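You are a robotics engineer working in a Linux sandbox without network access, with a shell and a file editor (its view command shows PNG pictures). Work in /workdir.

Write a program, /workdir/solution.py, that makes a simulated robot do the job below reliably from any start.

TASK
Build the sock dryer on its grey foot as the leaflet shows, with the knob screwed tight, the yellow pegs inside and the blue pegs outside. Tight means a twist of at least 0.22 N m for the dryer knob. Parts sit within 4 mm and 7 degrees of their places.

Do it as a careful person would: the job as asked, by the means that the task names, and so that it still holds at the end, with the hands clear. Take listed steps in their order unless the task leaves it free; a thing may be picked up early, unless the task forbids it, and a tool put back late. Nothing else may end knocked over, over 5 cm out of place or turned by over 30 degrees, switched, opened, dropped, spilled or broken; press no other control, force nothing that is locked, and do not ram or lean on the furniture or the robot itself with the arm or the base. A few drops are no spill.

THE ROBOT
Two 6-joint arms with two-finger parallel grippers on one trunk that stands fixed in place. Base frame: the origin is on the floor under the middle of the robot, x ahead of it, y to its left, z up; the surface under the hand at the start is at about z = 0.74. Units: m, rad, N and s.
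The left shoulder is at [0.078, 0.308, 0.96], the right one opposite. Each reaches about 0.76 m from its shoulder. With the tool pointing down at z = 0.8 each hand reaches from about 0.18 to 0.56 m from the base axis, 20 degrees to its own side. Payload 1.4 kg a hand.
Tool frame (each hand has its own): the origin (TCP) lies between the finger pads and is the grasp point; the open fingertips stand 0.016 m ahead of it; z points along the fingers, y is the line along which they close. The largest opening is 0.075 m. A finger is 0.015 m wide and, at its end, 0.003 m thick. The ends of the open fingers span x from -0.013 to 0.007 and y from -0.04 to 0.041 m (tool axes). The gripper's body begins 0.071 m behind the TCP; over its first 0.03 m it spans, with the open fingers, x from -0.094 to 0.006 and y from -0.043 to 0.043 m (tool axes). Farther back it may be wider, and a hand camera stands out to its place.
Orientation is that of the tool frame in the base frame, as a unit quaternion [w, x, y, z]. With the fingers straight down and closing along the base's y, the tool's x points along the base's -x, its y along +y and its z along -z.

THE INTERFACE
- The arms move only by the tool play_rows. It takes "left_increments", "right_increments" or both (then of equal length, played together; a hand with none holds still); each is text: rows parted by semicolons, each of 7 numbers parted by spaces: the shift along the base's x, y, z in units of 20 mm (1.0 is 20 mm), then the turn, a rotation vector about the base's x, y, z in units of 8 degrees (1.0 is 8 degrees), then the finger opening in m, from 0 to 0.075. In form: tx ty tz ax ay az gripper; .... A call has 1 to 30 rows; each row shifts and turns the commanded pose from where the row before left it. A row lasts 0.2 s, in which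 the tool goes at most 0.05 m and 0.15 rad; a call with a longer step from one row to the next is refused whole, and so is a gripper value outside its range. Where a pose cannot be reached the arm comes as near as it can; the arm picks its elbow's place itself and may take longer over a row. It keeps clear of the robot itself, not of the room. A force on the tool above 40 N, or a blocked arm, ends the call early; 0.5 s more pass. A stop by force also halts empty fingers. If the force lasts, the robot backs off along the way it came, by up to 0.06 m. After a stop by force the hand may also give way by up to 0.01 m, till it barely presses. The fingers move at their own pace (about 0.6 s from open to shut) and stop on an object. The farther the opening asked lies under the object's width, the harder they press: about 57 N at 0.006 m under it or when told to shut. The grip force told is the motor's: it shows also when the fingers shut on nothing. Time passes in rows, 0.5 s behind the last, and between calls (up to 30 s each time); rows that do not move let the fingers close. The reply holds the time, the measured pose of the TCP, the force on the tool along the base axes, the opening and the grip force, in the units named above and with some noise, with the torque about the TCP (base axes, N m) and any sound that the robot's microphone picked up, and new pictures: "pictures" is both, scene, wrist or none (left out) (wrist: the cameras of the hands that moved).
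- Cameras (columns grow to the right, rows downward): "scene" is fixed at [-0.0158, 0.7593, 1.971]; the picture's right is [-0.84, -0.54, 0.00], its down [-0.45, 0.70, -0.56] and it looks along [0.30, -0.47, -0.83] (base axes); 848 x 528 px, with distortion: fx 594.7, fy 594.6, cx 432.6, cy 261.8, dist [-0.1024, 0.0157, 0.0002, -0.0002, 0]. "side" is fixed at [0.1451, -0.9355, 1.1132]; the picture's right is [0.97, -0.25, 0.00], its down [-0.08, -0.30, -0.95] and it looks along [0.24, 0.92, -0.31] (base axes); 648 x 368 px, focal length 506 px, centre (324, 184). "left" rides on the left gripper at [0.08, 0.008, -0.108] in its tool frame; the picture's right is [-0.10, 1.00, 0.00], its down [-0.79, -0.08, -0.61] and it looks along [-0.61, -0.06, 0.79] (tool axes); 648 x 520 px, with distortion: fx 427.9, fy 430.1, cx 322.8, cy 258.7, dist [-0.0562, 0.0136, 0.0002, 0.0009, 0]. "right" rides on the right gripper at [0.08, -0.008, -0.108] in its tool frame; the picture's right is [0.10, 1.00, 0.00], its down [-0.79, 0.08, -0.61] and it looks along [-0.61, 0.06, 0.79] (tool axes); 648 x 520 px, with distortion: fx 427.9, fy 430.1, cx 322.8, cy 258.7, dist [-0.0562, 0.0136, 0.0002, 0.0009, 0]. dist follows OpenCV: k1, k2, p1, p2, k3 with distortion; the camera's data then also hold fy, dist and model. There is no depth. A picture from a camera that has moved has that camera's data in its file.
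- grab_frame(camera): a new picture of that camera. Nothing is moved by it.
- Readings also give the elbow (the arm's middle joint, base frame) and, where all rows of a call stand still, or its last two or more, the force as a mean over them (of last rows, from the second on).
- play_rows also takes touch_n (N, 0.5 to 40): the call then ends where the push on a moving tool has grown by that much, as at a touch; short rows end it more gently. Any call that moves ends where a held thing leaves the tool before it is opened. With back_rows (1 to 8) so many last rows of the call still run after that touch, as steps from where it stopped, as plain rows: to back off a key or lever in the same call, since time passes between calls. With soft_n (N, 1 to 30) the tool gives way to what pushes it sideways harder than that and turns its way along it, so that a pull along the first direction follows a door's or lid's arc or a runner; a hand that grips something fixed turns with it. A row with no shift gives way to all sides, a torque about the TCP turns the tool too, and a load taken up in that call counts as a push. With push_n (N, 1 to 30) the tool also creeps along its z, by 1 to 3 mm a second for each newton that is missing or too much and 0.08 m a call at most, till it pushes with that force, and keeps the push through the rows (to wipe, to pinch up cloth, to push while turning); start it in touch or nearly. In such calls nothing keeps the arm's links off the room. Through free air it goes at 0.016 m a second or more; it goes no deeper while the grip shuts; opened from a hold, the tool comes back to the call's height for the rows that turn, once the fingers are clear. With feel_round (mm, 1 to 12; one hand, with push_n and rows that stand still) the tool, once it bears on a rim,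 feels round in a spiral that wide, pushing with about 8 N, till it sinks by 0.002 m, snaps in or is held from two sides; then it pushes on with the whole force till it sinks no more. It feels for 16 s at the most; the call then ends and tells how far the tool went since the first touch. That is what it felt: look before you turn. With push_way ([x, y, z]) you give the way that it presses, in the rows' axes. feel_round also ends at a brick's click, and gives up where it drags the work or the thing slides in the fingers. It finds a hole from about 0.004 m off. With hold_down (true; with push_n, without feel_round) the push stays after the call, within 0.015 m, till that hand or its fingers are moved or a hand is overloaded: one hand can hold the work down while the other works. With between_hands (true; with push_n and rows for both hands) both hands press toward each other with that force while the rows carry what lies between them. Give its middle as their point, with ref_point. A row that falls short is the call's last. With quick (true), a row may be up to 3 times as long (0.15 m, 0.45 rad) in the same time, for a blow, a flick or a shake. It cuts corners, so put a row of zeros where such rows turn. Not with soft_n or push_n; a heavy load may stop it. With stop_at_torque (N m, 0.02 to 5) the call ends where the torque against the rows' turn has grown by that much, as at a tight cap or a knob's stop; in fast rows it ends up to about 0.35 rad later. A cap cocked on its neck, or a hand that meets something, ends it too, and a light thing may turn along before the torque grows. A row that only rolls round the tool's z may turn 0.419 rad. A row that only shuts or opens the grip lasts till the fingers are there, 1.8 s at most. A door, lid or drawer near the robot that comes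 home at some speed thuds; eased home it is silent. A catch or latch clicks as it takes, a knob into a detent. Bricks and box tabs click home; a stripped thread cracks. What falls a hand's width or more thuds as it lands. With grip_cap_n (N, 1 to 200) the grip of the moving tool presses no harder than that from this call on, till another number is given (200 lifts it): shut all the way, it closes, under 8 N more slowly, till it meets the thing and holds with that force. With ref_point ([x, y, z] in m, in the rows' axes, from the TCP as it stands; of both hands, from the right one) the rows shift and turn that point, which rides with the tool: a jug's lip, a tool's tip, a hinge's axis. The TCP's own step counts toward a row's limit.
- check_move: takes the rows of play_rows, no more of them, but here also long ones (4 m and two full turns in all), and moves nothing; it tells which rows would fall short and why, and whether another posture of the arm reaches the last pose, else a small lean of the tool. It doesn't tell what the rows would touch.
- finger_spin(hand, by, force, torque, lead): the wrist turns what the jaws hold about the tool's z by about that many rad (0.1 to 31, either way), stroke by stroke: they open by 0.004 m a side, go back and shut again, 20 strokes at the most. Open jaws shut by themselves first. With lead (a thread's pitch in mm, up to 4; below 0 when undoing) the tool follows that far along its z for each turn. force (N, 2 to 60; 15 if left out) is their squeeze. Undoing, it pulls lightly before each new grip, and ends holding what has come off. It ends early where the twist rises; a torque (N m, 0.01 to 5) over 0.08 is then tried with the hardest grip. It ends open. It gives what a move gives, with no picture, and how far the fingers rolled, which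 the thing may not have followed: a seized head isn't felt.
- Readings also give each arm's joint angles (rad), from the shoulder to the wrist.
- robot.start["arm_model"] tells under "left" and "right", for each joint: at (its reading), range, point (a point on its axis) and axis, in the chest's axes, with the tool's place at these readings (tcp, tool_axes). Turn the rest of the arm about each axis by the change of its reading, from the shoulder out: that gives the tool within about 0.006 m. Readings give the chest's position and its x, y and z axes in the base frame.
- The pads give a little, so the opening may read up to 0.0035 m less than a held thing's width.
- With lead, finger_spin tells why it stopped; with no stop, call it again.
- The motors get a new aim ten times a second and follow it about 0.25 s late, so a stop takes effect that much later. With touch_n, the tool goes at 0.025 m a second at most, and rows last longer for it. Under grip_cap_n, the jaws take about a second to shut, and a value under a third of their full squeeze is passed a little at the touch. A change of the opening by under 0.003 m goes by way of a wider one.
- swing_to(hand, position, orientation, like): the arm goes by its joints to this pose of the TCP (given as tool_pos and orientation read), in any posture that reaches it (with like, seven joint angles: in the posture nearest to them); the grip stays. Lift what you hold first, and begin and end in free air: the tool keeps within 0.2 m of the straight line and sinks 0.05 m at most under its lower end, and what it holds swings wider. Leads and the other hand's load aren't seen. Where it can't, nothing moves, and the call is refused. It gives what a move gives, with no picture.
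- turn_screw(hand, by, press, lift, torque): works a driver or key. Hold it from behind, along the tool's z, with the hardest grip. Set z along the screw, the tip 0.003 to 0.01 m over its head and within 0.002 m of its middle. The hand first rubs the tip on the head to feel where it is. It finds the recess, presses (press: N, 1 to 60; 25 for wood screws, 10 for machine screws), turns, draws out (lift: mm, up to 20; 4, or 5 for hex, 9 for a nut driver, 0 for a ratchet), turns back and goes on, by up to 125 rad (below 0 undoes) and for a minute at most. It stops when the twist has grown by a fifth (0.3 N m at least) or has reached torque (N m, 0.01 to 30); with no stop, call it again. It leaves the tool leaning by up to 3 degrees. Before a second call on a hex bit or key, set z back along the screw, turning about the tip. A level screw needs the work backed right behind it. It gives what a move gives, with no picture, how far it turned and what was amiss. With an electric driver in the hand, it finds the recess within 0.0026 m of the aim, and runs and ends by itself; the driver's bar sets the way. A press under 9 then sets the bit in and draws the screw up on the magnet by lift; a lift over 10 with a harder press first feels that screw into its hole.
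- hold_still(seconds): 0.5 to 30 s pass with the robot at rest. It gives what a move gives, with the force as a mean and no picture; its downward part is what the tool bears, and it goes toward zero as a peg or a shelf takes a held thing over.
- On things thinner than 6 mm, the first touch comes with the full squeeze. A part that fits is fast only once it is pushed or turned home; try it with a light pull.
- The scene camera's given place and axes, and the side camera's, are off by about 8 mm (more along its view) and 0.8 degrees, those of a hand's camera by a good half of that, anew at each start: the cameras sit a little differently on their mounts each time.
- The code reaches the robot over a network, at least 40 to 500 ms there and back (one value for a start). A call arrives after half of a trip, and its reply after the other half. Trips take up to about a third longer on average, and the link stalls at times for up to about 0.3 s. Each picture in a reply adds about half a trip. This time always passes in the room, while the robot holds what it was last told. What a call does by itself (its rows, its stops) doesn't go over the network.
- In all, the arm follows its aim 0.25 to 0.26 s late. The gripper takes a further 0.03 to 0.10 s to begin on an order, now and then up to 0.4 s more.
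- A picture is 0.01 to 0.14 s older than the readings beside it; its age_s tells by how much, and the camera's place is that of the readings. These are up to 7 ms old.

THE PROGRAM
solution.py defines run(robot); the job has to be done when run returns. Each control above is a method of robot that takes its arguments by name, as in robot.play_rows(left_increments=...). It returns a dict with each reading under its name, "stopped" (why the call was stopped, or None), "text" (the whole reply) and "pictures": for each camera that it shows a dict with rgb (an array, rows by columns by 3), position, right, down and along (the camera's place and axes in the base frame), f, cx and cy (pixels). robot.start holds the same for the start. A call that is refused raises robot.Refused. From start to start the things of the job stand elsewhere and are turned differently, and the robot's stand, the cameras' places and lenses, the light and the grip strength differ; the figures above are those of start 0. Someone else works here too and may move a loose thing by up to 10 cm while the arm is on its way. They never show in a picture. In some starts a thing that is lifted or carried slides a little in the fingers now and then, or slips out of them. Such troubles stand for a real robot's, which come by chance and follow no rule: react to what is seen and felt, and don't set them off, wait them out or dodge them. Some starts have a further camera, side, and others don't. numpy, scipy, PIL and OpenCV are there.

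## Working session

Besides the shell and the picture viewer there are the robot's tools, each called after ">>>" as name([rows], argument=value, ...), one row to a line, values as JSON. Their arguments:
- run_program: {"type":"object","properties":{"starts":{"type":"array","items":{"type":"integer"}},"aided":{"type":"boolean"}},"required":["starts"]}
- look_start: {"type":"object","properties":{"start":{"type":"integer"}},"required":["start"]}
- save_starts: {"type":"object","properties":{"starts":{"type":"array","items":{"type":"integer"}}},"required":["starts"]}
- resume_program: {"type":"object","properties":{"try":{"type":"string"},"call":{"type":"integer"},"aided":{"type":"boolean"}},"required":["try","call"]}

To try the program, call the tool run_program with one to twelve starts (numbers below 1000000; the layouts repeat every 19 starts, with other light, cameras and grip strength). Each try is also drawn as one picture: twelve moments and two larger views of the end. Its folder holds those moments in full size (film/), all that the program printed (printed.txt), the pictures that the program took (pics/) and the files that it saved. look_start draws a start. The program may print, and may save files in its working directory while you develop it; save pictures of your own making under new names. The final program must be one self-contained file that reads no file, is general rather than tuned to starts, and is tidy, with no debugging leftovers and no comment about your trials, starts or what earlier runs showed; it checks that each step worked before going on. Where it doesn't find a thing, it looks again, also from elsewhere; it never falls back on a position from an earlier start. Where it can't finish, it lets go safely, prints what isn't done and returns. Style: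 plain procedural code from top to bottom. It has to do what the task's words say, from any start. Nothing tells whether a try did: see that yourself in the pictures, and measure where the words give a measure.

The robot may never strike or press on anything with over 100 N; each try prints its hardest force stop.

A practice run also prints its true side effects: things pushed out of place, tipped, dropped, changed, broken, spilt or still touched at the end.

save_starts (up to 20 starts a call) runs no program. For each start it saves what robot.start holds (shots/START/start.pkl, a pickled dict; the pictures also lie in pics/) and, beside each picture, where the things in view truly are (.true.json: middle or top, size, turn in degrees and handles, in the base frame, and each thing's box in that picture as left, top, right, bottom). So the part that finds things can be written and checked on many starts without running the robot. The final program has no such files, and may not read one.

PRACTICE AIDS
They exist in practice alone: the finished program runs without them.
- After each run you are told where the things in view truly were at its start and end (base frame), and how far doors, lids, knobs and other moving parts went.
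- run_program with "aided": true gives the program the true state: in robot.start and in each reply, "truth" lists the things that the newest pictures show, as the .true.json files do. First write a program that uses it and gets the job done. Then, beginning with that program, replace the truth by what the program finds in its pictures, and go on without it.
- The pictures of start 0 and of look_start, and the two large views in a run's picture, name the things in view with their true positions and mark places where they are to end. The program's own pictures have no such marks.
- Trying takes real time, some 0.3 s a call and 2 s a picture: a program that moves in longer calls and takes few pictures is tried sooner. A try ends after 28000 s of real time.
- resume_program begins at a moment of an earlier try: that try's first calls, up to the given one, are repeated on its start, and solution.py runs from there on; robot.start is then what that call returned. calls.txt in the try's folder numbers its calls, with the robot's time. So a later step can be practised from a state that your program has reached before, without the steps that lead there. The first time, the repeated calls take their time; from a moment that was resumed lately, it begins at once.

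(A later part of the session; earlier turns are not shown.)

```bash
cd /workdir && cat src/20_move.py; cat x_dev.py; sed -n '/== step arm 4/,$p' runs/021_start62/log.txt | head -90 | cut -c1-200
```

```text
# ---------------------------------------------------------------- moving the hands

OPEN = 0.075
FELL_SHORT = 'the arm fell short'
PLAY = 0.0032
STICTION = np.array([4.5e-3 + PLAY, 9e-3, 8e-3, 7e-3, 7e-3, 6.5e-3])
STIFFNESS = np.array([80, 80, 80, 10, 10, 10.0])
MID_POSTURE = np.array([0.3, 0.3, 1.7, 1.1, 1.57, 0])
# joint zeros, joint gains, joint terms that only turn the tool, tool shift and turn, base shift and turn
ERROR_SIZES = np.repeat([0.015, 0.012, 0.02, 0.002, 0.02, 0.002, 0.01], [6, 6, 6, 3, 3, 3, 3])
CAMERA_MOUNT = {'left': delta([0.0797, 0.0078, -0.1070, -0.4966, -0.5471, 1.6008]),
                'right': delta([0.0799, -0.0076, -0.1077, -0.5338, -0.4835, 1.4153])}

STATE = {}   # the robot and its last reply
HANDS = {}   # for each hand: readings, last command, calibration, what it holds
PARTS = {}   # for each thing on the table: kind, pose, what it rests on


def read_pose(reply, hand):
    w, *v = reply[hand + '_orientation']
    return delta(np.r_[reply[hand + '_tool_pos'], 2 * np.arctan2(norm(v), w) * unit(v)])


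def tool_at(hand, q, errors=None):
    """Where the tool truly is when the joints read q. ERROR_SIZES lists the terms."""
    e = HANDS[hand]['errors'] if errors is None else errors
    q = q + e[:6] + e[6:12] * (q - MID_POSTURE)
    T, turned = links(hand, np.array([q, q + e[12:18]]))[3]
    base = delta(e[24:30])
    T[..., :3, :3] = base[:3, :3] @ turned[..., :3, :3]
    T[..., :3, 3] += base[:3, 3]
    return T @ delta(e[18:24])


def joints_for(hand, T, rounds=3):
    """What the joints read when the tool truly is at T."""
    read = T @ inv(tool(hand)) @ links(hand, HANDS[hand]['q'])[3]
    for _ in range(rounds - 1):
        read = read @ inv(tool_at(hand, joints(hand, read))) @ T
    return joints(hand, read)


def tool(hand):
    return tool_at(hand, HANDS[hand]['q'])


def take_reading(hand, read):
    """The first joint has play: the arm follows its motor only once that is taken up."""
    H = HANDS[hand]
    H['motors'] = read
    H['q'] = np.r_[np.clip(H['turned_at'], read[0] - PLAY, read[0] + PLAY), read[1:]]
    H['turned_at'] = H['q'][0]
    if H['holds']:
        PARTS[H['holds']]['T'] = tool(hand) @ H['grasp']


def take_reply(reply):
    STATE['reply'] = reply
    for hand, H in HANDS.items():
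        read = joints(hand, read_pose(reply, hand))
        take_reading(hand, read if np.isfinite(read).all() else np.delete(reply[hand + '_joint angles'], 2))
        H['width'] = reply[hand + '_gripper_width']


def set_up(robot):
    PARTS.clear()
    STATE.clear()
    STATE.update(robot=robot, sightings=[], absent=[], lost_at=np.array([0.35, 0, 0]), random=np.random.default_rng(1))
    for hand in SIDE:
        HANDS[hand] = dict(sent=read_pose(robot.start, hand), sag=np.array([1, -2.5, -2.5, 0, 1, 1]) * 1e-3,
                           turned_at=robot.start[hand + '_joint angles'][0], errors=np.zeros(len(ERROR_SIZES)),
                           mount=CAMERA_MOUNT[hand], opening=OPEN, holds=None, place=None)
    take_reply(robot.start)


def commands(hand, path, idle):
    """Poses to command so that the sticky joints follow the path, and each joint's last direction."""
    H = HANDS[hand]
    lead = np.zeros(6) if idle else (joints(hand, H['sent']) - H['q'] - H['sag']) / STICTION
    lead = np.clip(np.nan_to_num(lead), -1, 1)
    aims = []
    for before, q in zip([H['q'], *path], path):
        lead = np.clip(lead + (q - before) / 1e-3, -1, 1)
        aims.append(q + H['sag'] + STICTION * lead)
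    return links(hand, np.clip(aims, LOWEST + 0.005, HIGHEST - 0.005))[3], lead


def rows_between(poses, openings):
    steps = [np.r_[b[:3, 3] - a[:3, 3], twist(b @ inv(a))[3:]] for a, b in zip(poses, poses[1:])]
    return np.c_[np.array(steps) / np.repeat([0.02, 8 * DEG], 3), openings]


def send(poses, **options):
    """Plays the commanded poses of one or both hands; returns why the robot stopped, or None."""
    tables = {h: rows_between([HANDS[h]['sent'], *P], [HANDS[h]['opening']] * len(P)) for h, P in poses.items()}
    size = np.max([np.maximum(norm(t[:, :3]) / 2.4, norm(t[:, 3:6]) / 1.05) for t in tables.values()], 0)
    pieces = size.astype(int) + 1
    for t in tables.values():
        t[:, :6] /= pieces[:, None]
    tables = {h: np.repeat(t, pieces, 0) for h, t in tables.items()}
    for first in range(0, pieces.sum(), 30):
        rows = {h + '_increments': ';'.join(' '.join('%.5f' % v for v in row) for row in t[first:first + 30])
                for h, t in tables.items()}
        reply = STATE['robot'].play_rows(pictures='none', **rows, **options)
        take_reply(reply)
        stopped = reply['stopped'] or 'out of reach' in reply['text'] and FELL_SHORT
        for hand, t in tables.items():
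            H = HANDS[hand]
            for row in t[first:first + 30]:
                H['sent'] = shift(H['sent'][:3, 3] + 0.02 * row[:3]) @ delta(np.r_[0, 0, 0, 8 * DEG * row[3:6]]) @ shift(-H['sent'][:3, 3]) @ H['sent']
            if stopped:
                H['sent'] = read_pose(reply, hand) if reply['stopped'] else links(hand, H['q'] + H['sag'])[3]
        for hand, H in HANDS.items():
            if has_slipped(hand):
                raise Trouble('the %s slipped out of the %s hand' % (H['holds'], hand))
        if stopped:
            return stopped
    return None


def has_slipped(hand):
    H = HANDS[hand]
    return H['holds'] and H['opening'] == 0 and H['width'] < H['held_width'] - 0.005


def follow(paths, free=True, **options):
    """Follows joint paths, one row a point. In free air it learns how far the joints sag."""
    count = max(len(path) for path in paths.values())
    plans = {h: commands(h, [*path, *[path[-1]] * (count - len(path))], False) for h, path in paths.items()}
    for hand, path in paths.items():
        swing = np.r_[HANDS[hand]['q'][0], np.array(path)[:, 0]]
        moving = np.nonzero(np.abs(np.diff(swing)) > 1e-6)[0]
        turns = np.nonzero(np.diff(np.sign(np.diff(swing)[moving])))[0]
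        HANDS[hand]['turned_at'] = swing[moving[turns[-1] + 1] if len(turns) else 0]
    stopped = send({h: plan[0] for h, plan in plans.items()}, **options)
    if free and not stopped:
        for hand, (_, lead) in plans.items():
            miss = np.clip(paths[hand][-1] - HANDS[hand]['q'], -0.015, 0.015)
            HANDS[hand]['sag'] = np.clip(HANDS[hand]['sag'] + 0.5 * miss * (np.abs(lead) > 0.9), -0.035, 0.035)
    return stopped


def paced(hand, corners, step=0.035):
    """A joint path through the corners, in rows that start and end gently."""
    corners = np.array(corners)
    fine = np.vstack([np.linspace(a, b, 8, endpoint=False) for a, b in zip(corners, corners[1:])] + [corners[-1]])
    moves = rows_between(links(hand, fine)[3], np.zeros(len(fine) - 1))
    cost = np.max([norm(moves[:, :3]) * 0.02 / step, norm(moves[:, 3:6]) * 1.15,
                   np.abs(np.diff(fine, axis=0)).max(1) / 0.16], 0)
    clock = np.r_[0, np.cumsum(cost + 1e-9)]
    rows = int(clock[-1]) + 3
    speed = np.minimum(np.minimum(np.arange(rows) + 1, 0.6 * (rows - np.arange(rows))), 2.0)
    times = np.cumsum(speed) / speed.sum() * clock[-1]
    return np.array([np.interp(times, clock, fine[:, j]) for j in range(6)]).T


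def straight(hand, goal, start=None, step=0.01):
    """Joint angles along the straight line to the goal."""
    start = tool(hand) if start is None else start
    way = twist(inv(start) @ goal)
    count = int(max(norm(way[:3]) / step, norm(way[3:]) / 0.08)) + 1
    return joints_for(hand, np.array([start @ delta(way * s) for s in np.linspace(0, 1, count + 1)]))


def slide_to(hand, goal, step=0.012, free=True):
    """Moves the tool along a straight line."""
    path = straight(hand, goal)
    if slack(path[1:]).min() < -0.02:
        raise Trouble('out of reach')
    make_way(hand, path)
    return follow({hand: paced(hand, path, step)}, free)


def settle(hand, goal, within=0.7 * MM, tip=(0, 0, 0), tries=4):
    """Nudges the tool till the point tip (tool frame) is where the goal puts it."""
    for _ in range(tries):
        now = tool(hand)
        if norm(carry(now, tip) - carry(goal, tip)) < within and norm(twist(inv(now) @ goal)[3:]) < 0.6 * DEG:
            return
        path = straight(hand, goal, step=0.004)[1:]
        if slack(path).min() < -0.02:
            raise Trouble('out of reach')
        if follow({hand: [*path, path[-1]]}):
            return


def lead_for(hand, force, point):
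    """How far the aims must lead the soft joints for the tool to push at that point with this force."""
    T = tool_at(hand, HANDS[hand]['q'] + np.vstack([np.zeros(6), np.eye(6) * 1e-5]))
    moves = carry(T[1:] @ inv(T[0]), point) - point
    return moves @ force / 1e-5 / STIFFNESS


def relax(hand, opening=None):
    """Takes the arm's push off whatever it touches; then sets the fingers, if an opening is given."""
    rest = commands(hand, [HANDS[hand]['q']], True)[0]
    send({hand: rest})
    if opening is not None:
        fingers(hand, opening)


def fingers(hand, opening, **options):
    HANDS[hand]['opening'] = float(np.clip(opening, 0, OPEN))
    send({hand: [HANDS[hand]['sent']]}, **options)
import pickle,time,os,traceback,builtins
STOP=None
MAXCALLS=1400
VERBOSE=False
np.set_printoptions(precision=1,suppress=True,linewidth=200)
_TXT=open('texts.txt','w',buffering=1);_LOG=open('log.txt','w',buffering=1);_N=[0];_P=[0];_CUR={}
def print(*a,end='\n'):
    builtins.print(*a,end=end,file=_LOG)
    if a and str(a[0]).startswith('trying again'): _CUR['tr']=_CUR.get('tr',0)+1;builtins.print('  @%d'%_N[0],file=_LOG)
def say(*a): builtins.print(*a);print(*a)
class _Robot:
    def __init__(s,r): s.r=r;s.start=r.start;s.Refused=r.Refused
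    def __getattr__(s,k):
        def f(**kw):
            _N[0]+=1;_CUR['n']=_CUR.get('n',0)+1
            if _CUR['n']>MAXCALLS: raise SystemExit('too many calls')
            r=getattr(s.r,k)(**kw)
            builtins.print(_N[0],k,{a:(b.count(';')+1 if 'incr' in a else b) for a,b in kw.items()},r.get('text','')[:1500].replace('\n',' | '),file=_TXT)
            if 'out of reach' in r.get('text',''): print('  [%d %s]'%(_N[0],r['text'].split('out of reach')[1].split('\n')[0][36:]))
            if r.get('stopped'): print('  [%d stopped: %s]'%(_N[0],r['stopped']))
            for key in r:
                if 'sound' in key and r[key]: print('  [%d %s]'%(_N[0],r[key]))
            if r.get('truth'): _CUR['truth']=r['truth']
            return r
        return f
def _overlay():
    p=_CUR.pop('pic',None)
    if p is None: return
    pickle.dump(dict(pic={a:b for a,b in p.items() if a not in('layers','drawn','rgb','fits','snap')},fits=p.pop('fits',{}),snap=p.pop('snap',None)),open('f%04d.pkl'%p['n'],'wb'))
    im=cv2.resize((255*(p['rgb'][...,::-1]/255.)**0.75).astype(np.uint8),None,fx=2,fy=2,interpolation=cv2.INTER_CUBIC);t=''
    for key,(uv,cr,sc) in p.pop('drawn',{}).items():
        t+=' %s%d'%(key,sc*100)
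        for u,c in zip(uv,cr): cv2.circle(im,tuple((((u+.5)*2-.5)*16).astype(int)),16,(0,200,255) if c else (0,0,255),-1,cv2.LINE_AA,4)
    im=im[::-1,::-1].copy();cv2.putText(im,'%d'%p['n']+t,(4,30),0,1,(0,255,255),2);cv2.imwrite('o%04d.jpg'%p['n'],im,[1,88])
_take=take_picture;_fit=fit;_OPEN=[]
def take_picture(hand,pic=None):
    while len(_OPEN)>1: _CUR['pic']=_OPEN.pop(0);_overlay()
    p=_take(hand,pic);p['n']=_N[0];_OPEN.append(p);_P[0]+=1
    p['snap']=({h:{a:b for a,b in v.items() if a not in('lens','prior')} for h,v in HANDS.items()},{n:dict(v,model=None,failed=0) for n,v in PARTS.items()})
    return p
def fit(pic,model,guess,axes,doubt,covers,start=None,spans=(6,4,3,2,2)):
    f=_fit(pic,model,guess,axes,doubt,covers,start,spans)
    if f['count'] and any(pic is p for p in _OPEN):
        key=next((k for k,m in list(MODELS.items())+list(HEADS.items()) if np.array_equal(m['blocks'],model['blocks'])),'f')[:3]+('' if len(model['blocks'])!=2 or model['colour']!=PLAIN else '%d'%(carry(guess,model['middle'])[:2].sum()*25%10))
        _,_,uv,_,cr=outline(pic,model,f['T'],covers);old=pic.setdefault('fits',{}).get(key)
        if old is None or f['evidence']>old['evidence']:
            pic.setdefault('drawn',{})[key]=(uv,cr,f['match']);pic['fits'][key]=dict(T=f['T'],guess=guess,axes=axes,doubt=doubt,cov=covers,match=f['match'],score=f['score'],count=f['count'],evidence=f['evidence'],n=len(model['edges']))
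    return f
def checkpoint(k):
    S={a:b for a,b in STATE.items() if a not in('robot','aligned','reply')};H={h:dict(v,lens={a:b for a,b in v['lens'].items() if a not in('layers','drawn','fits','snap')}) for h,v in HANDS.items()}
    pickle.dump((k,_N[0],S,H,{n:dict(p,model=None) for n,p in PARTS.items()}),open('cp%d.pkl'%_N[0],'wb'));print('== step',k,'call',_N[0],'pics',_P[0],'cpu %.0f'%time.process_time())
_open=open_steps
def open_steps():
    s=_open();k=s[0][0] if s else 'end'
    if k!=_CUR.get('step') and 'lens' in HANDS['left']: _CUR['step']=k;checkpoint(k)
    if k==STOP: raise SystemExit('stop')
    return s
_run=run
def run(robot):
    try: _run(_Robot(robot))
    except BaseException as e:
        print(traceback.format_exc());say('ended:',repr(e)[:200])
    say('step',_CUR.get('step'),'calls',_N[0],'cpu %.0f'%time.process_time(),'troubles',_CUR.get('tr',0))
    while _OPEN: _CUR['pic']=_OPEN.pop(0);_overlay()
== step arm 4 call 321 pics 74 cpu 87
aside arm2 right 5.5
take arm2 right 0.9
  moved [-6. -7. -6. -0.  0.  0.]
trying again: the arm2 lies otherwise than thought
  @344
take arm2 right 1.2
    align r 58 96 n22 98 n83 99 n80 21 n12 [ 3.5  0.7  0.3  0.2  0.2 -0.6]
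    align r 61 81 n20 98 n83 96 n76 6 n2 [ 1.5 -0.   0.7  0.1  0.5  0.7]

  peck arm2 r [-0.4 -1.2 25.1]    [-2.  -3.3 23.5] [-1.  2.  8.]
  sway 2    [-3.9 -0.2 23.8] [1. 3. 6.]    [-5.2 -2.8 22.4] [2. 1. 6.]
  out    [-0.7  0.3 28.2] [-2. -3. -2.]    align r 61 87 n25 98 n84 99 n81 17 n12 [ 0.1 -0.2 -0.   0.1  0.4  0.3]

  peck arm2 r [-2.  -2.3 24.6]    [-2.8 -3.8 23.2] [0. 1. 8.]
  sway 2    [-3.3  0.1 23.8] [2. 2. 6.]    [-5.  -2.9 21.8] [-1. -2.  7.]
  out    [-0.5  1.2 28.4] [-2. -3. -2.]    align r 61 88 n25 98 n84 98 n80 17 n11 [0.2 0.2 0.  0.  0.4 0.2]
    align l 61 95 n47 77 n18 88 n93 50 n23 [-0.4  0.   0.4 -0.3  0.4 -0.2]

  peck arm2 r [-0.8 -0.3 25.2]    [-2.8 -3.3 23.4] [2. 2. 8.]
  sway 2    [-3.8 -0.3 24. ] [2. 3. 7.]    [-5.6 -2.5 22.6] [0. 1. 7.]
  out    [ 0.   0.3 29.3] [-2. -4. -2.]    align r 63 83 n24 96 n82 99 n81 11 n4 [0.2 0.3 0.1 0.  0.3 0.2]

  peck arm2 r [-1.1 -1.  25.2]    [-2.9 -3.  23.6] [1. 3. 8.]
  sway 2    [-3.3  0.6 24.6] [1. 1. 5.]    [-4.  -2.8 23.3] [2. 3. 8.]
  out    [-0.2  1.2 30. ] [-2. -2. -2.]    align r 62 91 n26 97 n82 99 n81 27 n14 [ 0.2  0.2 -0.   0.   0.2  0.1]

  peck arm2 r [-1.6 -1.  25.1]    [-2.9 -3.4 23.6] [1. 1. 8.]
  sway 2    [-3.6 -0.7 24.2] [2. 1. 6.]    [-4.6 -3.  23.3] [1. 2. 7.]
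  out    [-1.5  1.2 28.5] [-2. -3. -2.]  again hub 43 [ 2.7  6.6  0.   0.   0.  -0.4]
trying again: the arm2 does not go in
  @416
    align r 62 84 n19 89 n86 99 n78 30 n21 [-0.8 -7.4 -0.3  0.1  0.5  0.4]
    align r 64 80 n20 95 n81 99 n79 32 n19 [ 0.  -0.4  0.3  0.2  0.5  0.1]

  peck arm2 r [-1.2 -1.  25.1]    [-2.3 -2.8 23.3] [0. 2. 8.]
  sway 2    [-3.3  0.6 24.3] [2. 1. 6.]    [-4.6 -1.6 23.1] [1. 2. 6.]
  out    [-0.7  1.1 27.7] [-1. -3. -2.]    align r 61 90 n26 96 n82 99 n81 23 n14 [0.  0.3 0.2 0.  0.4 0.1]

  peck arm2 r [-1.  -0.7 25.5]    [-2.5 -3.  23.6] [1. 1. 8.]
  sway 2    [-2.8  0.2 24.6] [2. 2. 6.]    [-3.9 -3.  23.3] [1. 2. 8.]
  out    [-0.5  0.6 28.2] [-2. -4. -2.]    align r 60 80 n26 96 n82 99 n81 14 n8 [-0.2  0.1 -0.1  0.   0.3  0.1]
    align l 61 94 n47 86 n23 97 n100 85 n79 [-0.7 -0.2  1.  -0.1  0.5 -0. ]

  peck arm2 r [-1.8 -0.7 25. ]    [-3.7 -3.6 23.5] [1. 2. 8.]
  sway 2    [-3.1 -1.1 24.1] [ 0. -2.  5.]    [-3.9 -4.5 22.7] [2. 2. 8.]
  out    [-2.   0.6 28.2] [-2. -2. -2.]    align r 61 84 n24 98 n84 99 n81 23 n9 [ 0.   0.2 -0.   0.1  0.1  0.1]

  peck arm2 r [-1.2 -1.1 25.1]    [-2.8 -3.8 23.8] [2. 1. 8.]
  sway 2    [-2.7 -0.8 24.7] [-0. -0.  4.]    [-4.2 -3.8 23.4] [ 1. -0.  7.]
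  out    [-1.5 -0.2 28.6] [-1.  1. -0.]    align r 62 92 n23 99 n85 99 n80 29 n14 [ 0.   0.1 -0.1  0.   0.1  0.1]

  peck arm2 r [-2.  -1.3 25.5]    [-2.9 -3.9 23.5] [2. 1. 8.]
  sway 2    [-3.9 -1.5 24.4] [1. 2. 7.]    [-4.4 -3.3 23. ] [1. 3. 8.]
  out    [-2.1  0.8 28.4] [-3. -3. -2.]  again hub 42 [ 2.6  9.8  0.   0.   0.  -1.2]
trying again: the arm2 does not go in
  @478
trying again: no way to hand the arm2 over
  @479
take arm2 right 1.5
trying again: no way to hand the arm2 over
  @494
trying again: no way to hand the arm2 over
  @494
trying again: no way to hand the arm2 over
  @494
trying again: no way to hand the arm2 over
  @494
take arm2 right 0.8
  again hub 45 [-0.9 -1.1  0.   0.   0.   0.3]
trying again: the place of the arm2 is not where it was
  @518
    align r 51 94 n20 80 n77 93 n77 0 n0 [ 0.  -7.8  0.   0.1  0.5  0.4]
  SLID arm2 [ 4. -0.  2. -0. 23.  0.] 54
    align r 54 73 n25 84 n80 59 n35 25 n18 [ 4.6  0.  -3.3  0.1  0.8 -0. ]

  peck arm2 r [ 0.   3.2 23.4]    [-1.  -1.2 13.5] [-0. -2. -0.]
  push    [ 0.5 -2.5  1.7] [-1. -1.  2.]
  sway 3    [-0.4 -1.8  1.5] [-0. -0.  2.]trying again: cannot see the arm2 in the fingers
  @533

  out    [ 0.4 -0.8 29.5] [ 0.  1. -1.]trying again: no way to hand the arm2 over
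  @534
trying again: no way to hand the arm2 over
  @534
Not done: arm 4, knob 1, tightening the knob, yellow 1, yellow 2, yellow 3, yellow 4, blue 1, blue 2, blue 3, blue 4, the last look
step arm 4 calls 544 cpu 122 troubles 14
```

```bash
cd /workdir && ls runs/021_start62/ | grep -E '^o0(3[2-9]|5)' | tr '\n' ' '; cat ov.py | head -30
```

```text
o0321.jpg o0325.jpg o0341.jpg o0344.jpg o0347.jpg o0353.jpg o0356.jpg o0358.jpg o0369.jpg o0380.jpg o0383.jpg o0394.jpg o0501.jpg o0504.jpg o0510.jpg o0513.jpg o0515.jpg o0516.jpg o0518.jpg o0521.jpg o0523.jpg o0533.jpg o0542.jpg """ov.py run n1 n2 ... [-s scale] [-c x0,y0,x1,y1] [-w cols]: contact sheet of overlays"""
import sys,cv2,numpy as np,glob,os
a=sys.argv[1:];o=dict(s='0.5',c='0,0,1296,1040',w='2')
for k in 'scw':
    if '-'+k in a: i=a.index('-'+k);o[k]=a[i+1];del a[i:i+2]
d=glob.glob('/workdir/runs/'+a[0]+'*')[0];F=sorted(glob.glob(d+'/o*.jpg'));N=[int(os.path.basename(f)[1:5]) for f in F];sel=[]
for t in a[1:]:
    lo,hi=(t.split('-')*2)[:2];sel+=[f for f,n in zip(F,N) if int(lo)<=n<=int(hi)]
x0,y0,x1,y1=map(int,o['c'].split(','));s=float(o['s']);w=int(o['w']);I=[]
for f in sel:
    im=cv2.imread(f);c=im[y0:y1,x0:x1].copy();c[:36,:min(700,x1-x0)]=im[:36,:min(700,x1-x0)];I.append(cv2.resize(c,None,fx=s,fy=s,interpolation=cv2.INTER_AREA))
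I+=[I[0]*0]*(-len(I)%w);cv2.imwrite('/workdir/v/a.png',np.vstack([np.hstack(I[k:k+w]) for k in range(0,len(I),w)]));print([os.path.basename(f) for f in sel])
```

```bash
cd /workdir && python ov.py 021_start62 347 353 356 358 383 533 -s 0.55
```

```text
['o0347.jpg', 'o0353.jpg', 'o0356.jpg', 'o0358.jpg', 'o0383.jpg', 'o0533.jpg']
```

View /workdir/v/a.png

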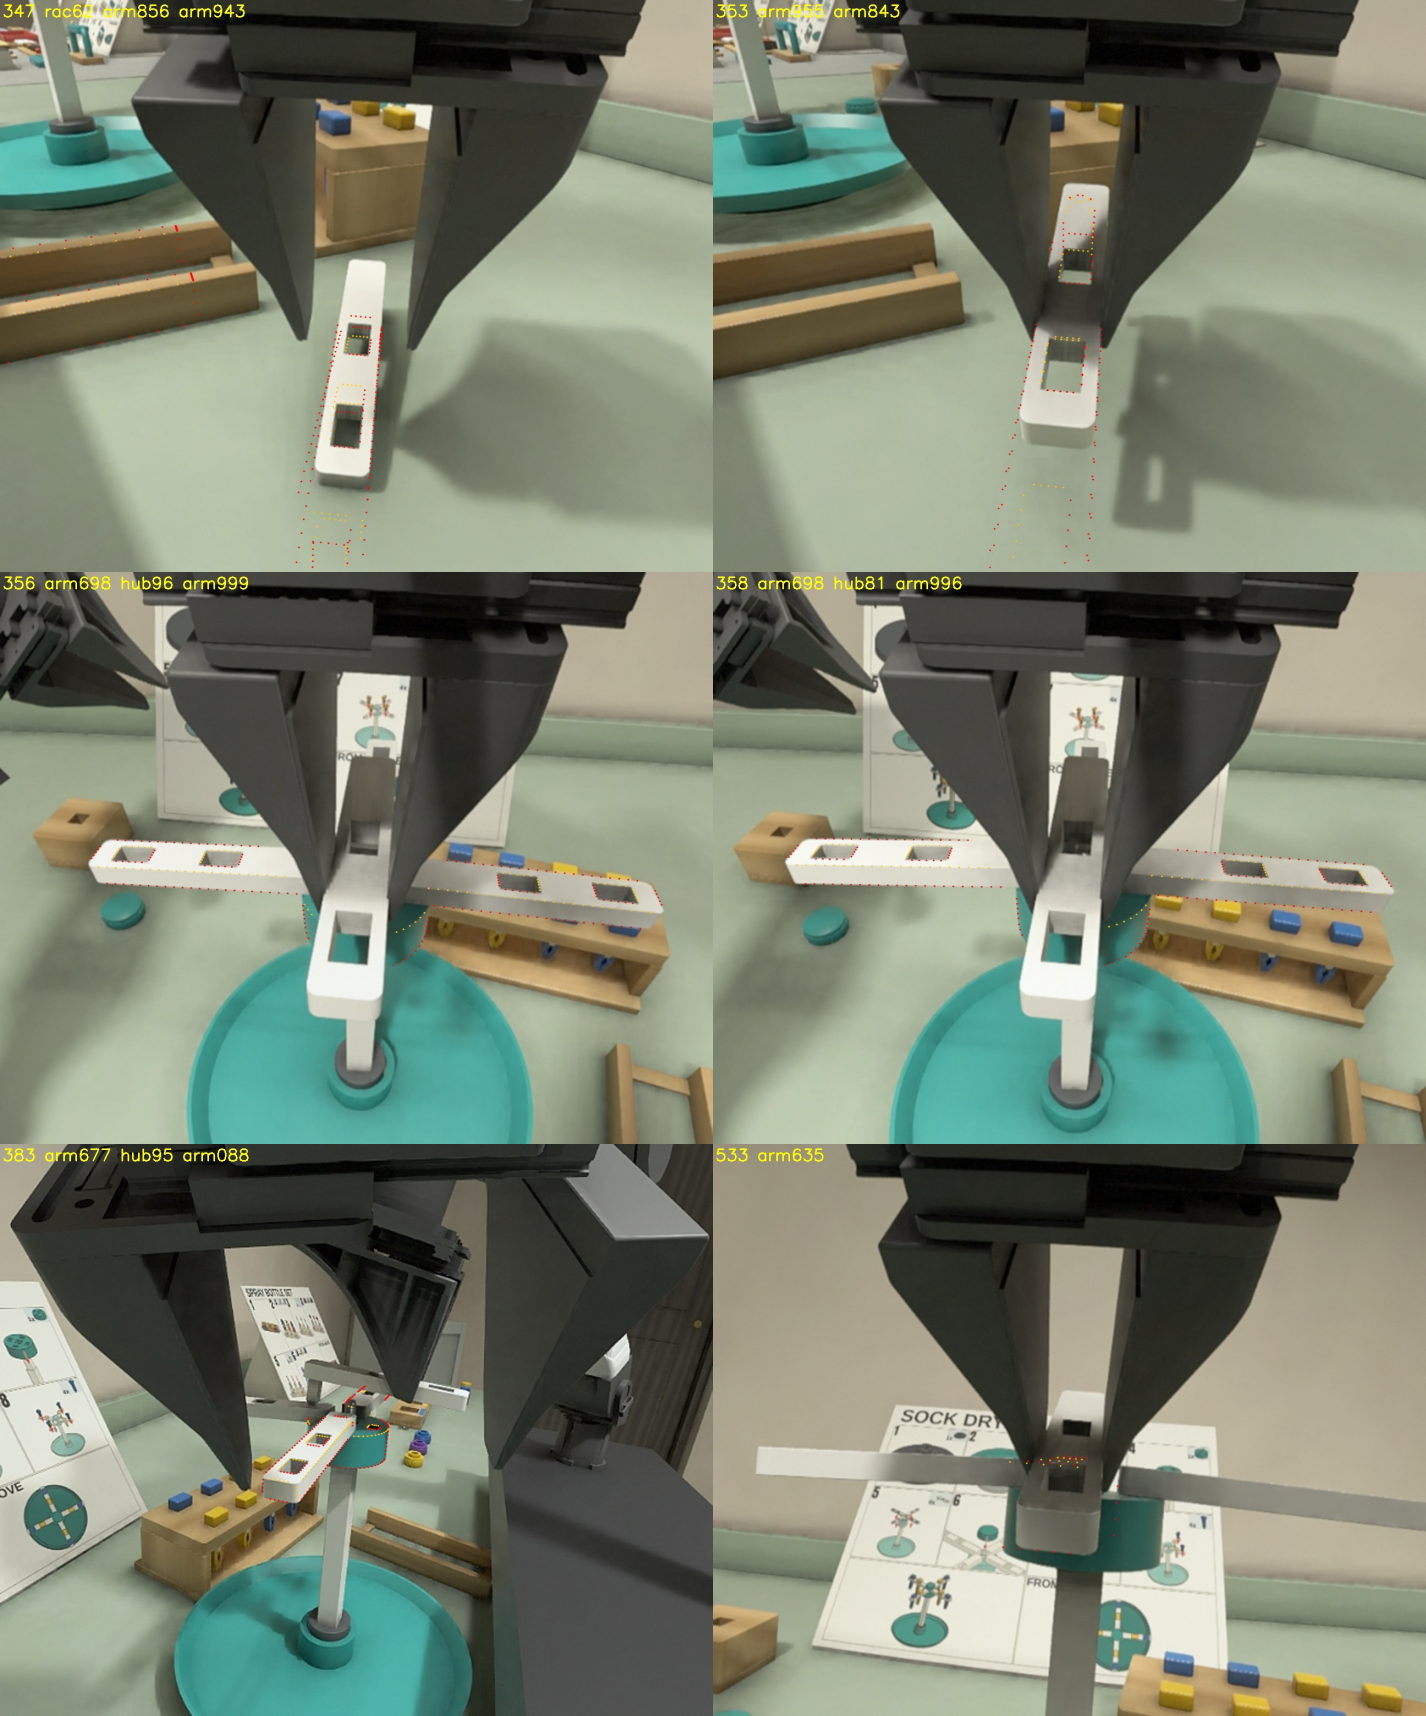

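```bash
cd /workdir && ls runs/021_start58/ | grep -E '^o07' | tr '\n' ' '; python ov.py 021_start58 712-760 -s 0.4 -w 3; grep -E '^7(1[5-9]|2[0-9]|3[0-9]) ' runs/021_start58/texts.txt | sed -E 's/left_[a-z_ ]+: [^|]*\|//g; s/right_(orientation|joint angles|elbow|torque): [^|]*\|//g; s/chest.*//' | cut -c1-230
```

```text
o0700.jpg o0703.jpg o0711.jpg o0713.jpg o0715.jpg o0731.jpg o0735.jpg o0738.jpg o0739.jpg o0740.jpg o0742.jpg o0744.jpg o0746.jpg o0748.jpg o0750.jpg o0752.jpg o0754.jpg o0756.jpg o0758.jpg ['o0713.jpg', 'o0715.jpg', 'o0731.jpg', 'o0735.jpg', 'o0738.jpg', 'o0739.jpg', 'o0740.jpg', 'o0742.jpg', 'o0744.jpg', 'o0746.jpg', 'o0748.jpg', 'o0750.jpg', 'o0752.jpg', 'o0754.jpg', 'o0756.jpg', 'o0758.jpg']
715 grab_frame {'camera': 'right'} taken
716 play_rows {'pictures': 'none', 'right_increments': 4} clock: 1184.4 |         right_tool_pos: [0.3967, 0.0262, 1.0403] |  right_ft_force: [2.4, 1.1, 1.3] |  right_gripper_width: 0.0209 | right_finger_force: 50.7 |   right join
717 play_rows {'pictures': 'none', 'right_increments': 2} clock: 1185.4 |         right_tool_pos: [0.3939, 0.029, 1.0379] |  right_ft_force: [2.6, 0.0, 0.7] |  right_gripper_width: 0.0209 | right_finger_force: 49.9 |   right joint
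718 play_rows {'pictures': 'none', 'right_increments': 2} clock: 1186.3 |         right_tool_pos: [0.393, 0.0283, 1.0376] |  right_ft_force: [-0.3, -0.9, -1.6] |  right_gripper_width: 0.0209 | right_finger_force: 49.7 |   right jo
719 play_rows {'pictures': 'none', 'right_increments': 2} clock: 1187.3 |         right_tool_pos: [0.3938, 0.0297, 1.0379] |  right_ft_force: [2.9, 1.6, 1.2] |  right_gripper_width: 0.0209 | right_finger_force: 50.0 |   right join
720 play_rows {'pictures': 'none', 'right_increments': 2} clock: 1188.3 |         right_tool_pos: [0.3934, 0.0289, 1.0414] |  right_ft_force: [2.9, 0.4, 1.1] |  right_gripper_width: 0.0209 | right_finger_force: 49.6 |   right join
721 play_rows {'pictures': 'none', 'right_increments': 7} clock: 1190.3 |         right_tool_pos: [0.3979, 0.0303, 1.0328] |  right_ft_force: [2.9, 2.1, 4.0] |  right_gripper_width: 0.0209 | right_finger_force: 50.4 |   right join
722 play_rows {'pictures': 'none', 'right_increments': 5} clock: 1191.9 |         right_tool_pos: [0.3923, 0.0361, 1.0392] |  right_ft_force: [-3.6, -1.9, -2.3] |  right_gripper_width: 0.0209 | right_finger_force: 49.7 |   right j
723 play_rows {'pictures': 'none', 'right_increments': 2} clock: 1192.9 |         right_tool_pos: [0.3927, 0.0366, 1.0389] |  right_ft_force: [5.2, 2.1, 3.8] |  right_gripper_width: 0.0209 | right_finger_force: 50.3 |   right join
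724 play_rows {'pictures': 'none', 'right_increments': 2} clock: 1193.8 |         right_tool_pos: [0.3951, 0.0332, 1.0364] |  right_ft_force: [2.9, 2.3, 2.6] |  right_gripper_width: 0.0209 | right_finger_force: 49.3 |   right join
725 play_rows {'pictures': 'none', 'right_increments': 2} clock: 1194.8 |         right_tool_pos: [0.3929, 0.0339, 1.0416] |  right_ft_force: [-1.9, -1.6, -2.1] |  right_gripper_width: 0.0209 | right_finger_force: 49.9 |   right j
726 play_rows {'pictures': 'none', 'right_increments': 3} clock: 1196.0 |         right_tool_pos: [0.3941, 0.0356, 1.0417] |  right_ft_force: [1.5, 0.1, 0.5] |  right_gripper_width: 0.0209 | right_finger_force: 50.2 |   right join
727 play_rows {'pictures': 'none', 'right_increments': 15} clock: 1199.6 |         right_tool_pos: [0.3934, 0.0577, 1.0391] |  right_ft_force: [-1.6, -2.4, -1.2] |  right_gripper_width: 0.0209 | right_finger_force: 49.9 |   right 
728 play_rows {'pictures': 'none', 'right_increments': 13} clock: 1202.7 |         right_tool_pos: [0.395, 0.0273, 1.0166] |  right_ft_force: [2.9, 1.5, 1.8] |  right_gripper_width: 0.0209 | right_finger_force: 49.6 |   right join
729 play_rows {'pictures': 'none', 'right_increments': 10} clock: 1205.3 |         right_tool_pos: [0.3951, 0.0268, 0.9835] |  right_ft_force: [3.1, 1.4, 2.2] |  right_gripper_width: 0.0209 | right_finger_force: 49.6 |   right joi
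730 play_rows {'pictures': 'none', 'right_increments': 1} clock: 1206.1 |         right_tool_pos: [0.3943, 0.0293, 0.9837] |  right_ft_force: [2.2, 0.6, 1.2] |  right_gripper_width: 0.0209 | right_finger_force: 50.2 |   right join
731 grab_frame {'camera': 'right'} taken
732 play_rows {'pictures': 'none', 'right_increments': 1} clock: 1207.5 |         right_tool_pos: [0.3955, 0.0301, 0.9848] |  right_ft_force: [3.2, 0.8, 0.5] |  right_gripper_width: 0.0209 | right_finger_force: 50.1 |   right join
733 play_rows {'pictures': 'none', 'right_increments': 1} clock: 1208.5 |          right_tool_pos: [0.3957, 0.0301, 0.9846] |  right_ft_force: [0.1, 0.3, 0.8] | right_mean force: [1.19, 0.31, 0.36] |  right_gripper_width: 0.0309 |
734 play_rows {'pictures': 'none', 'right_increments': 6} clock: 1210.3 |         right_tool_pos: [0.3987, 0.0047, 1.0055] |  right_ft_force: [-0.9, 1.3, -1.6] |  right_gripper_width: 0.0309 | right_finger_force: 0.1 |   right joi
735 grab_frame {'camera': 'right'} taken
736 play_rows {'pictures': 'none', 'right_increments': 6} clock: 1212.8 |         right_tool_pos: [0.3801, 0.0084, 1.0287] |  right_ft_force: [-2.4, -1.6, -2.3] |  right_gripper_width: 0.0309 | right_finger_force: 0.0 |   right jo
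737 play_rows {'pictures': 'none', 'right_increments': 1} clock: 1213.8 |          right_tool_pos: [0.3801, 0.0085, 1.0288] |  right_ft_force: [0.1, -0.5, 0.1] | right_mean force: [-0.54, -0.53, -0.19] |  right_gripper_width: 0.07
738 grab_frame {'camera': 'right'} taken
739 grab_frame {'camera': 'right'} taken
```

View /workdir/v/a.png

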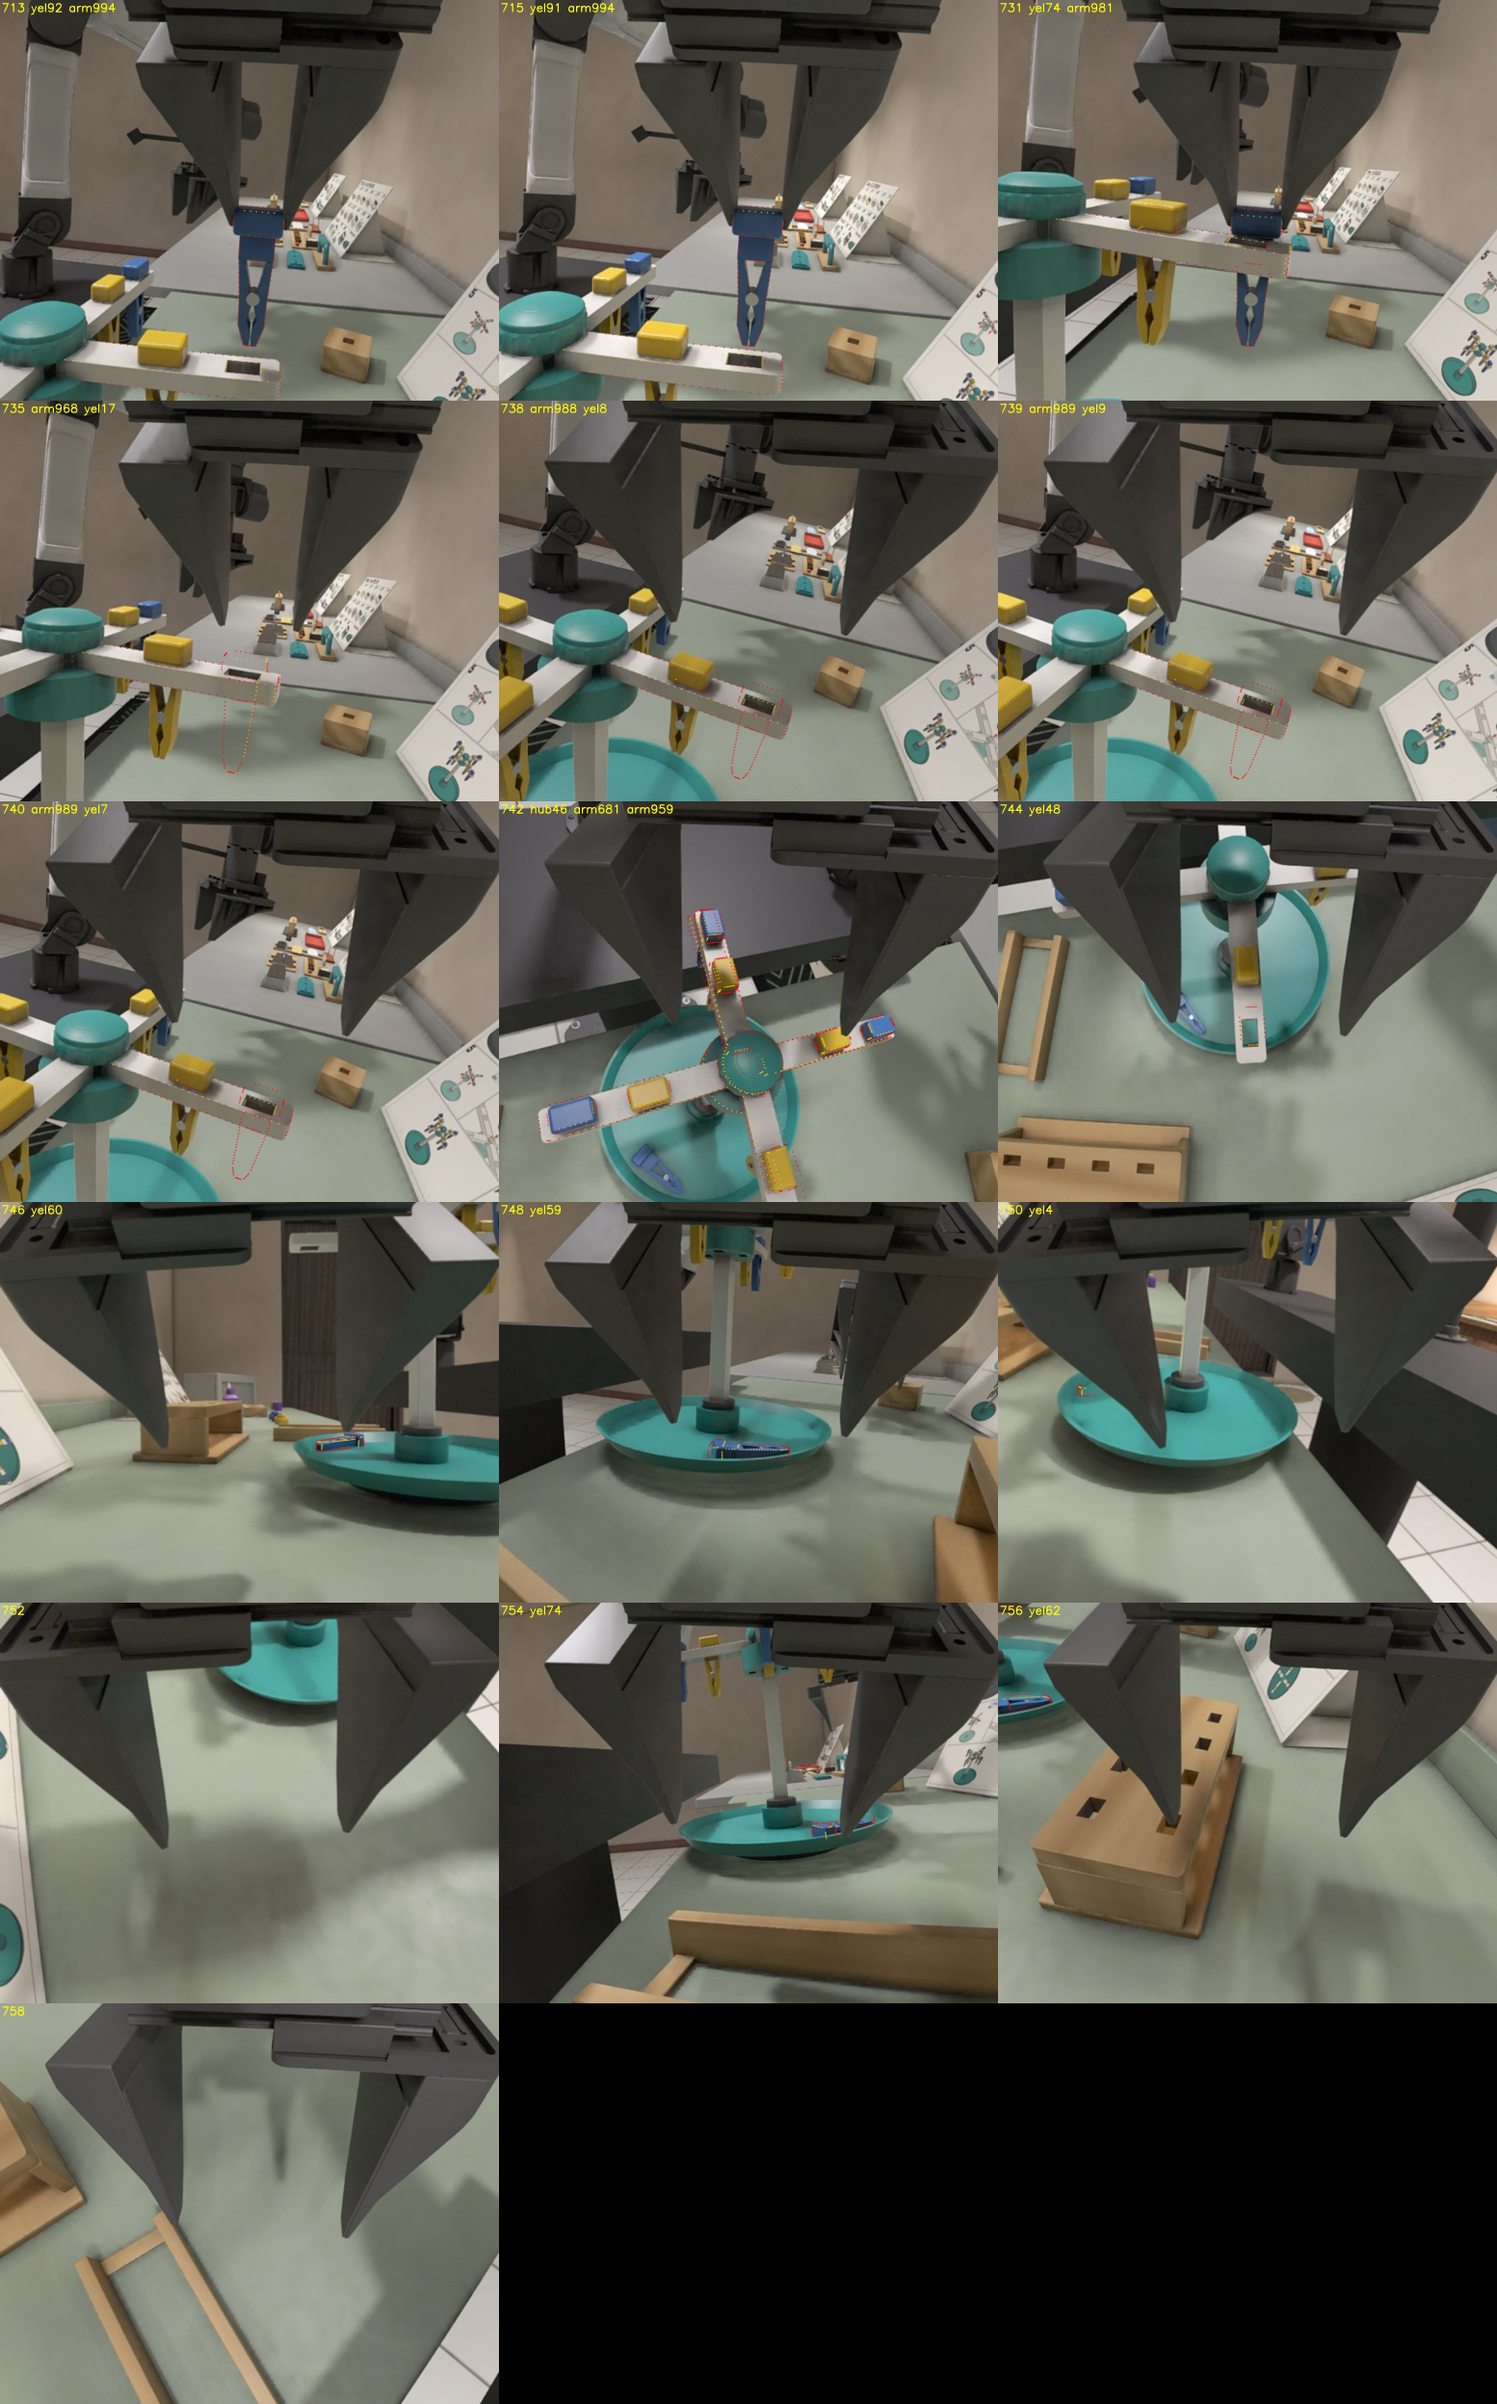

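```bash
cd /workdir && grep -h "slipped" runs/0{17,18,19,20,21}*/log.txt | sort | uniq -c; echo; grep -h "trying again" runs/021*/log.txt | sed -E 's/.*trying again: //; s/[0-9]//g' | sort | uniq -c | sort -rn; echo; grep -h "SLID" runs/021*/log.txt | sed 's/.*SLID/SLID/' | cut -c1-70 | head -40
```

```text
      1 trying again: the dish slipped out of the left hand

     13 no way to hand the arm over
     11 no way to move the blue
      3 the arm is not where it was
      3 cannot see the arm in the fingers
      2 the left hand cannot see the arm
      2 the arm sits otherwise in the fingers than thought
      2 the arm lies otherwise than thought
      2 the arm does not go in
      2 could not grip the arm
      1 the place of the post is not where it was
      1 the place of the arm is not where it was
      1 the blue was not seen in its place
      1 could not grip the yellow

SLID post [-0. -1.  4. -0.  5.  1.] 78
SLID post [ 2.  1. -5.  0. -1. -0.] 87
SLID blue2 [ 2. -0. -4.  0. -1.  0.] 91
SLID yellow7 [-2.  0. -0. -0.  6.  0.] 82
SLID blue3 [-2.  0.  3. -0.  2.  0.] 93
SLID arm1 [  2.  -0.  -7.   0. -10.   0.] 94
SLID arm3 [ 1.  0.  2.  0. -4. -0.] 90
SLID arm2 [ 4. -0.  2. -0. 23.  0.] 54
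SLID arm1 [ 1. -0. -1. -0.  5. -0.] 75
SLID yellow1 [-0. -0. -3. -0. 10. -0.] 85
SLID arm0 [ 9.  0. -5. -0. -3.  0.] 55
SLID arm0 [-8. -0.  5. -0.  3. -1.] 81
SLID blue4 [-1.  0. -1. -0. -5.  0.] 87
SLID arm3 [ 1. -1.  5.  1. -3. -1.] 81
SLID arm0 [ 0. -0. -0.  0. -4. -0.] 81
SLID arm3 [ 35.  -0.  14. -64.   3. 167.] 98
SLID knob [-2.  0.  2. -0.  3. -0.] 77
SLID arm2 [ 1. -2. -7.  1.  6. -0.] 91
SLID arm3 [ 5. -0. -3.  0. -5.  0.] 94
SLID blue4 [ 0.  0.  4. -0. -1.  0.] 85grep: runs/020*/log.txt: No such file or directory
```

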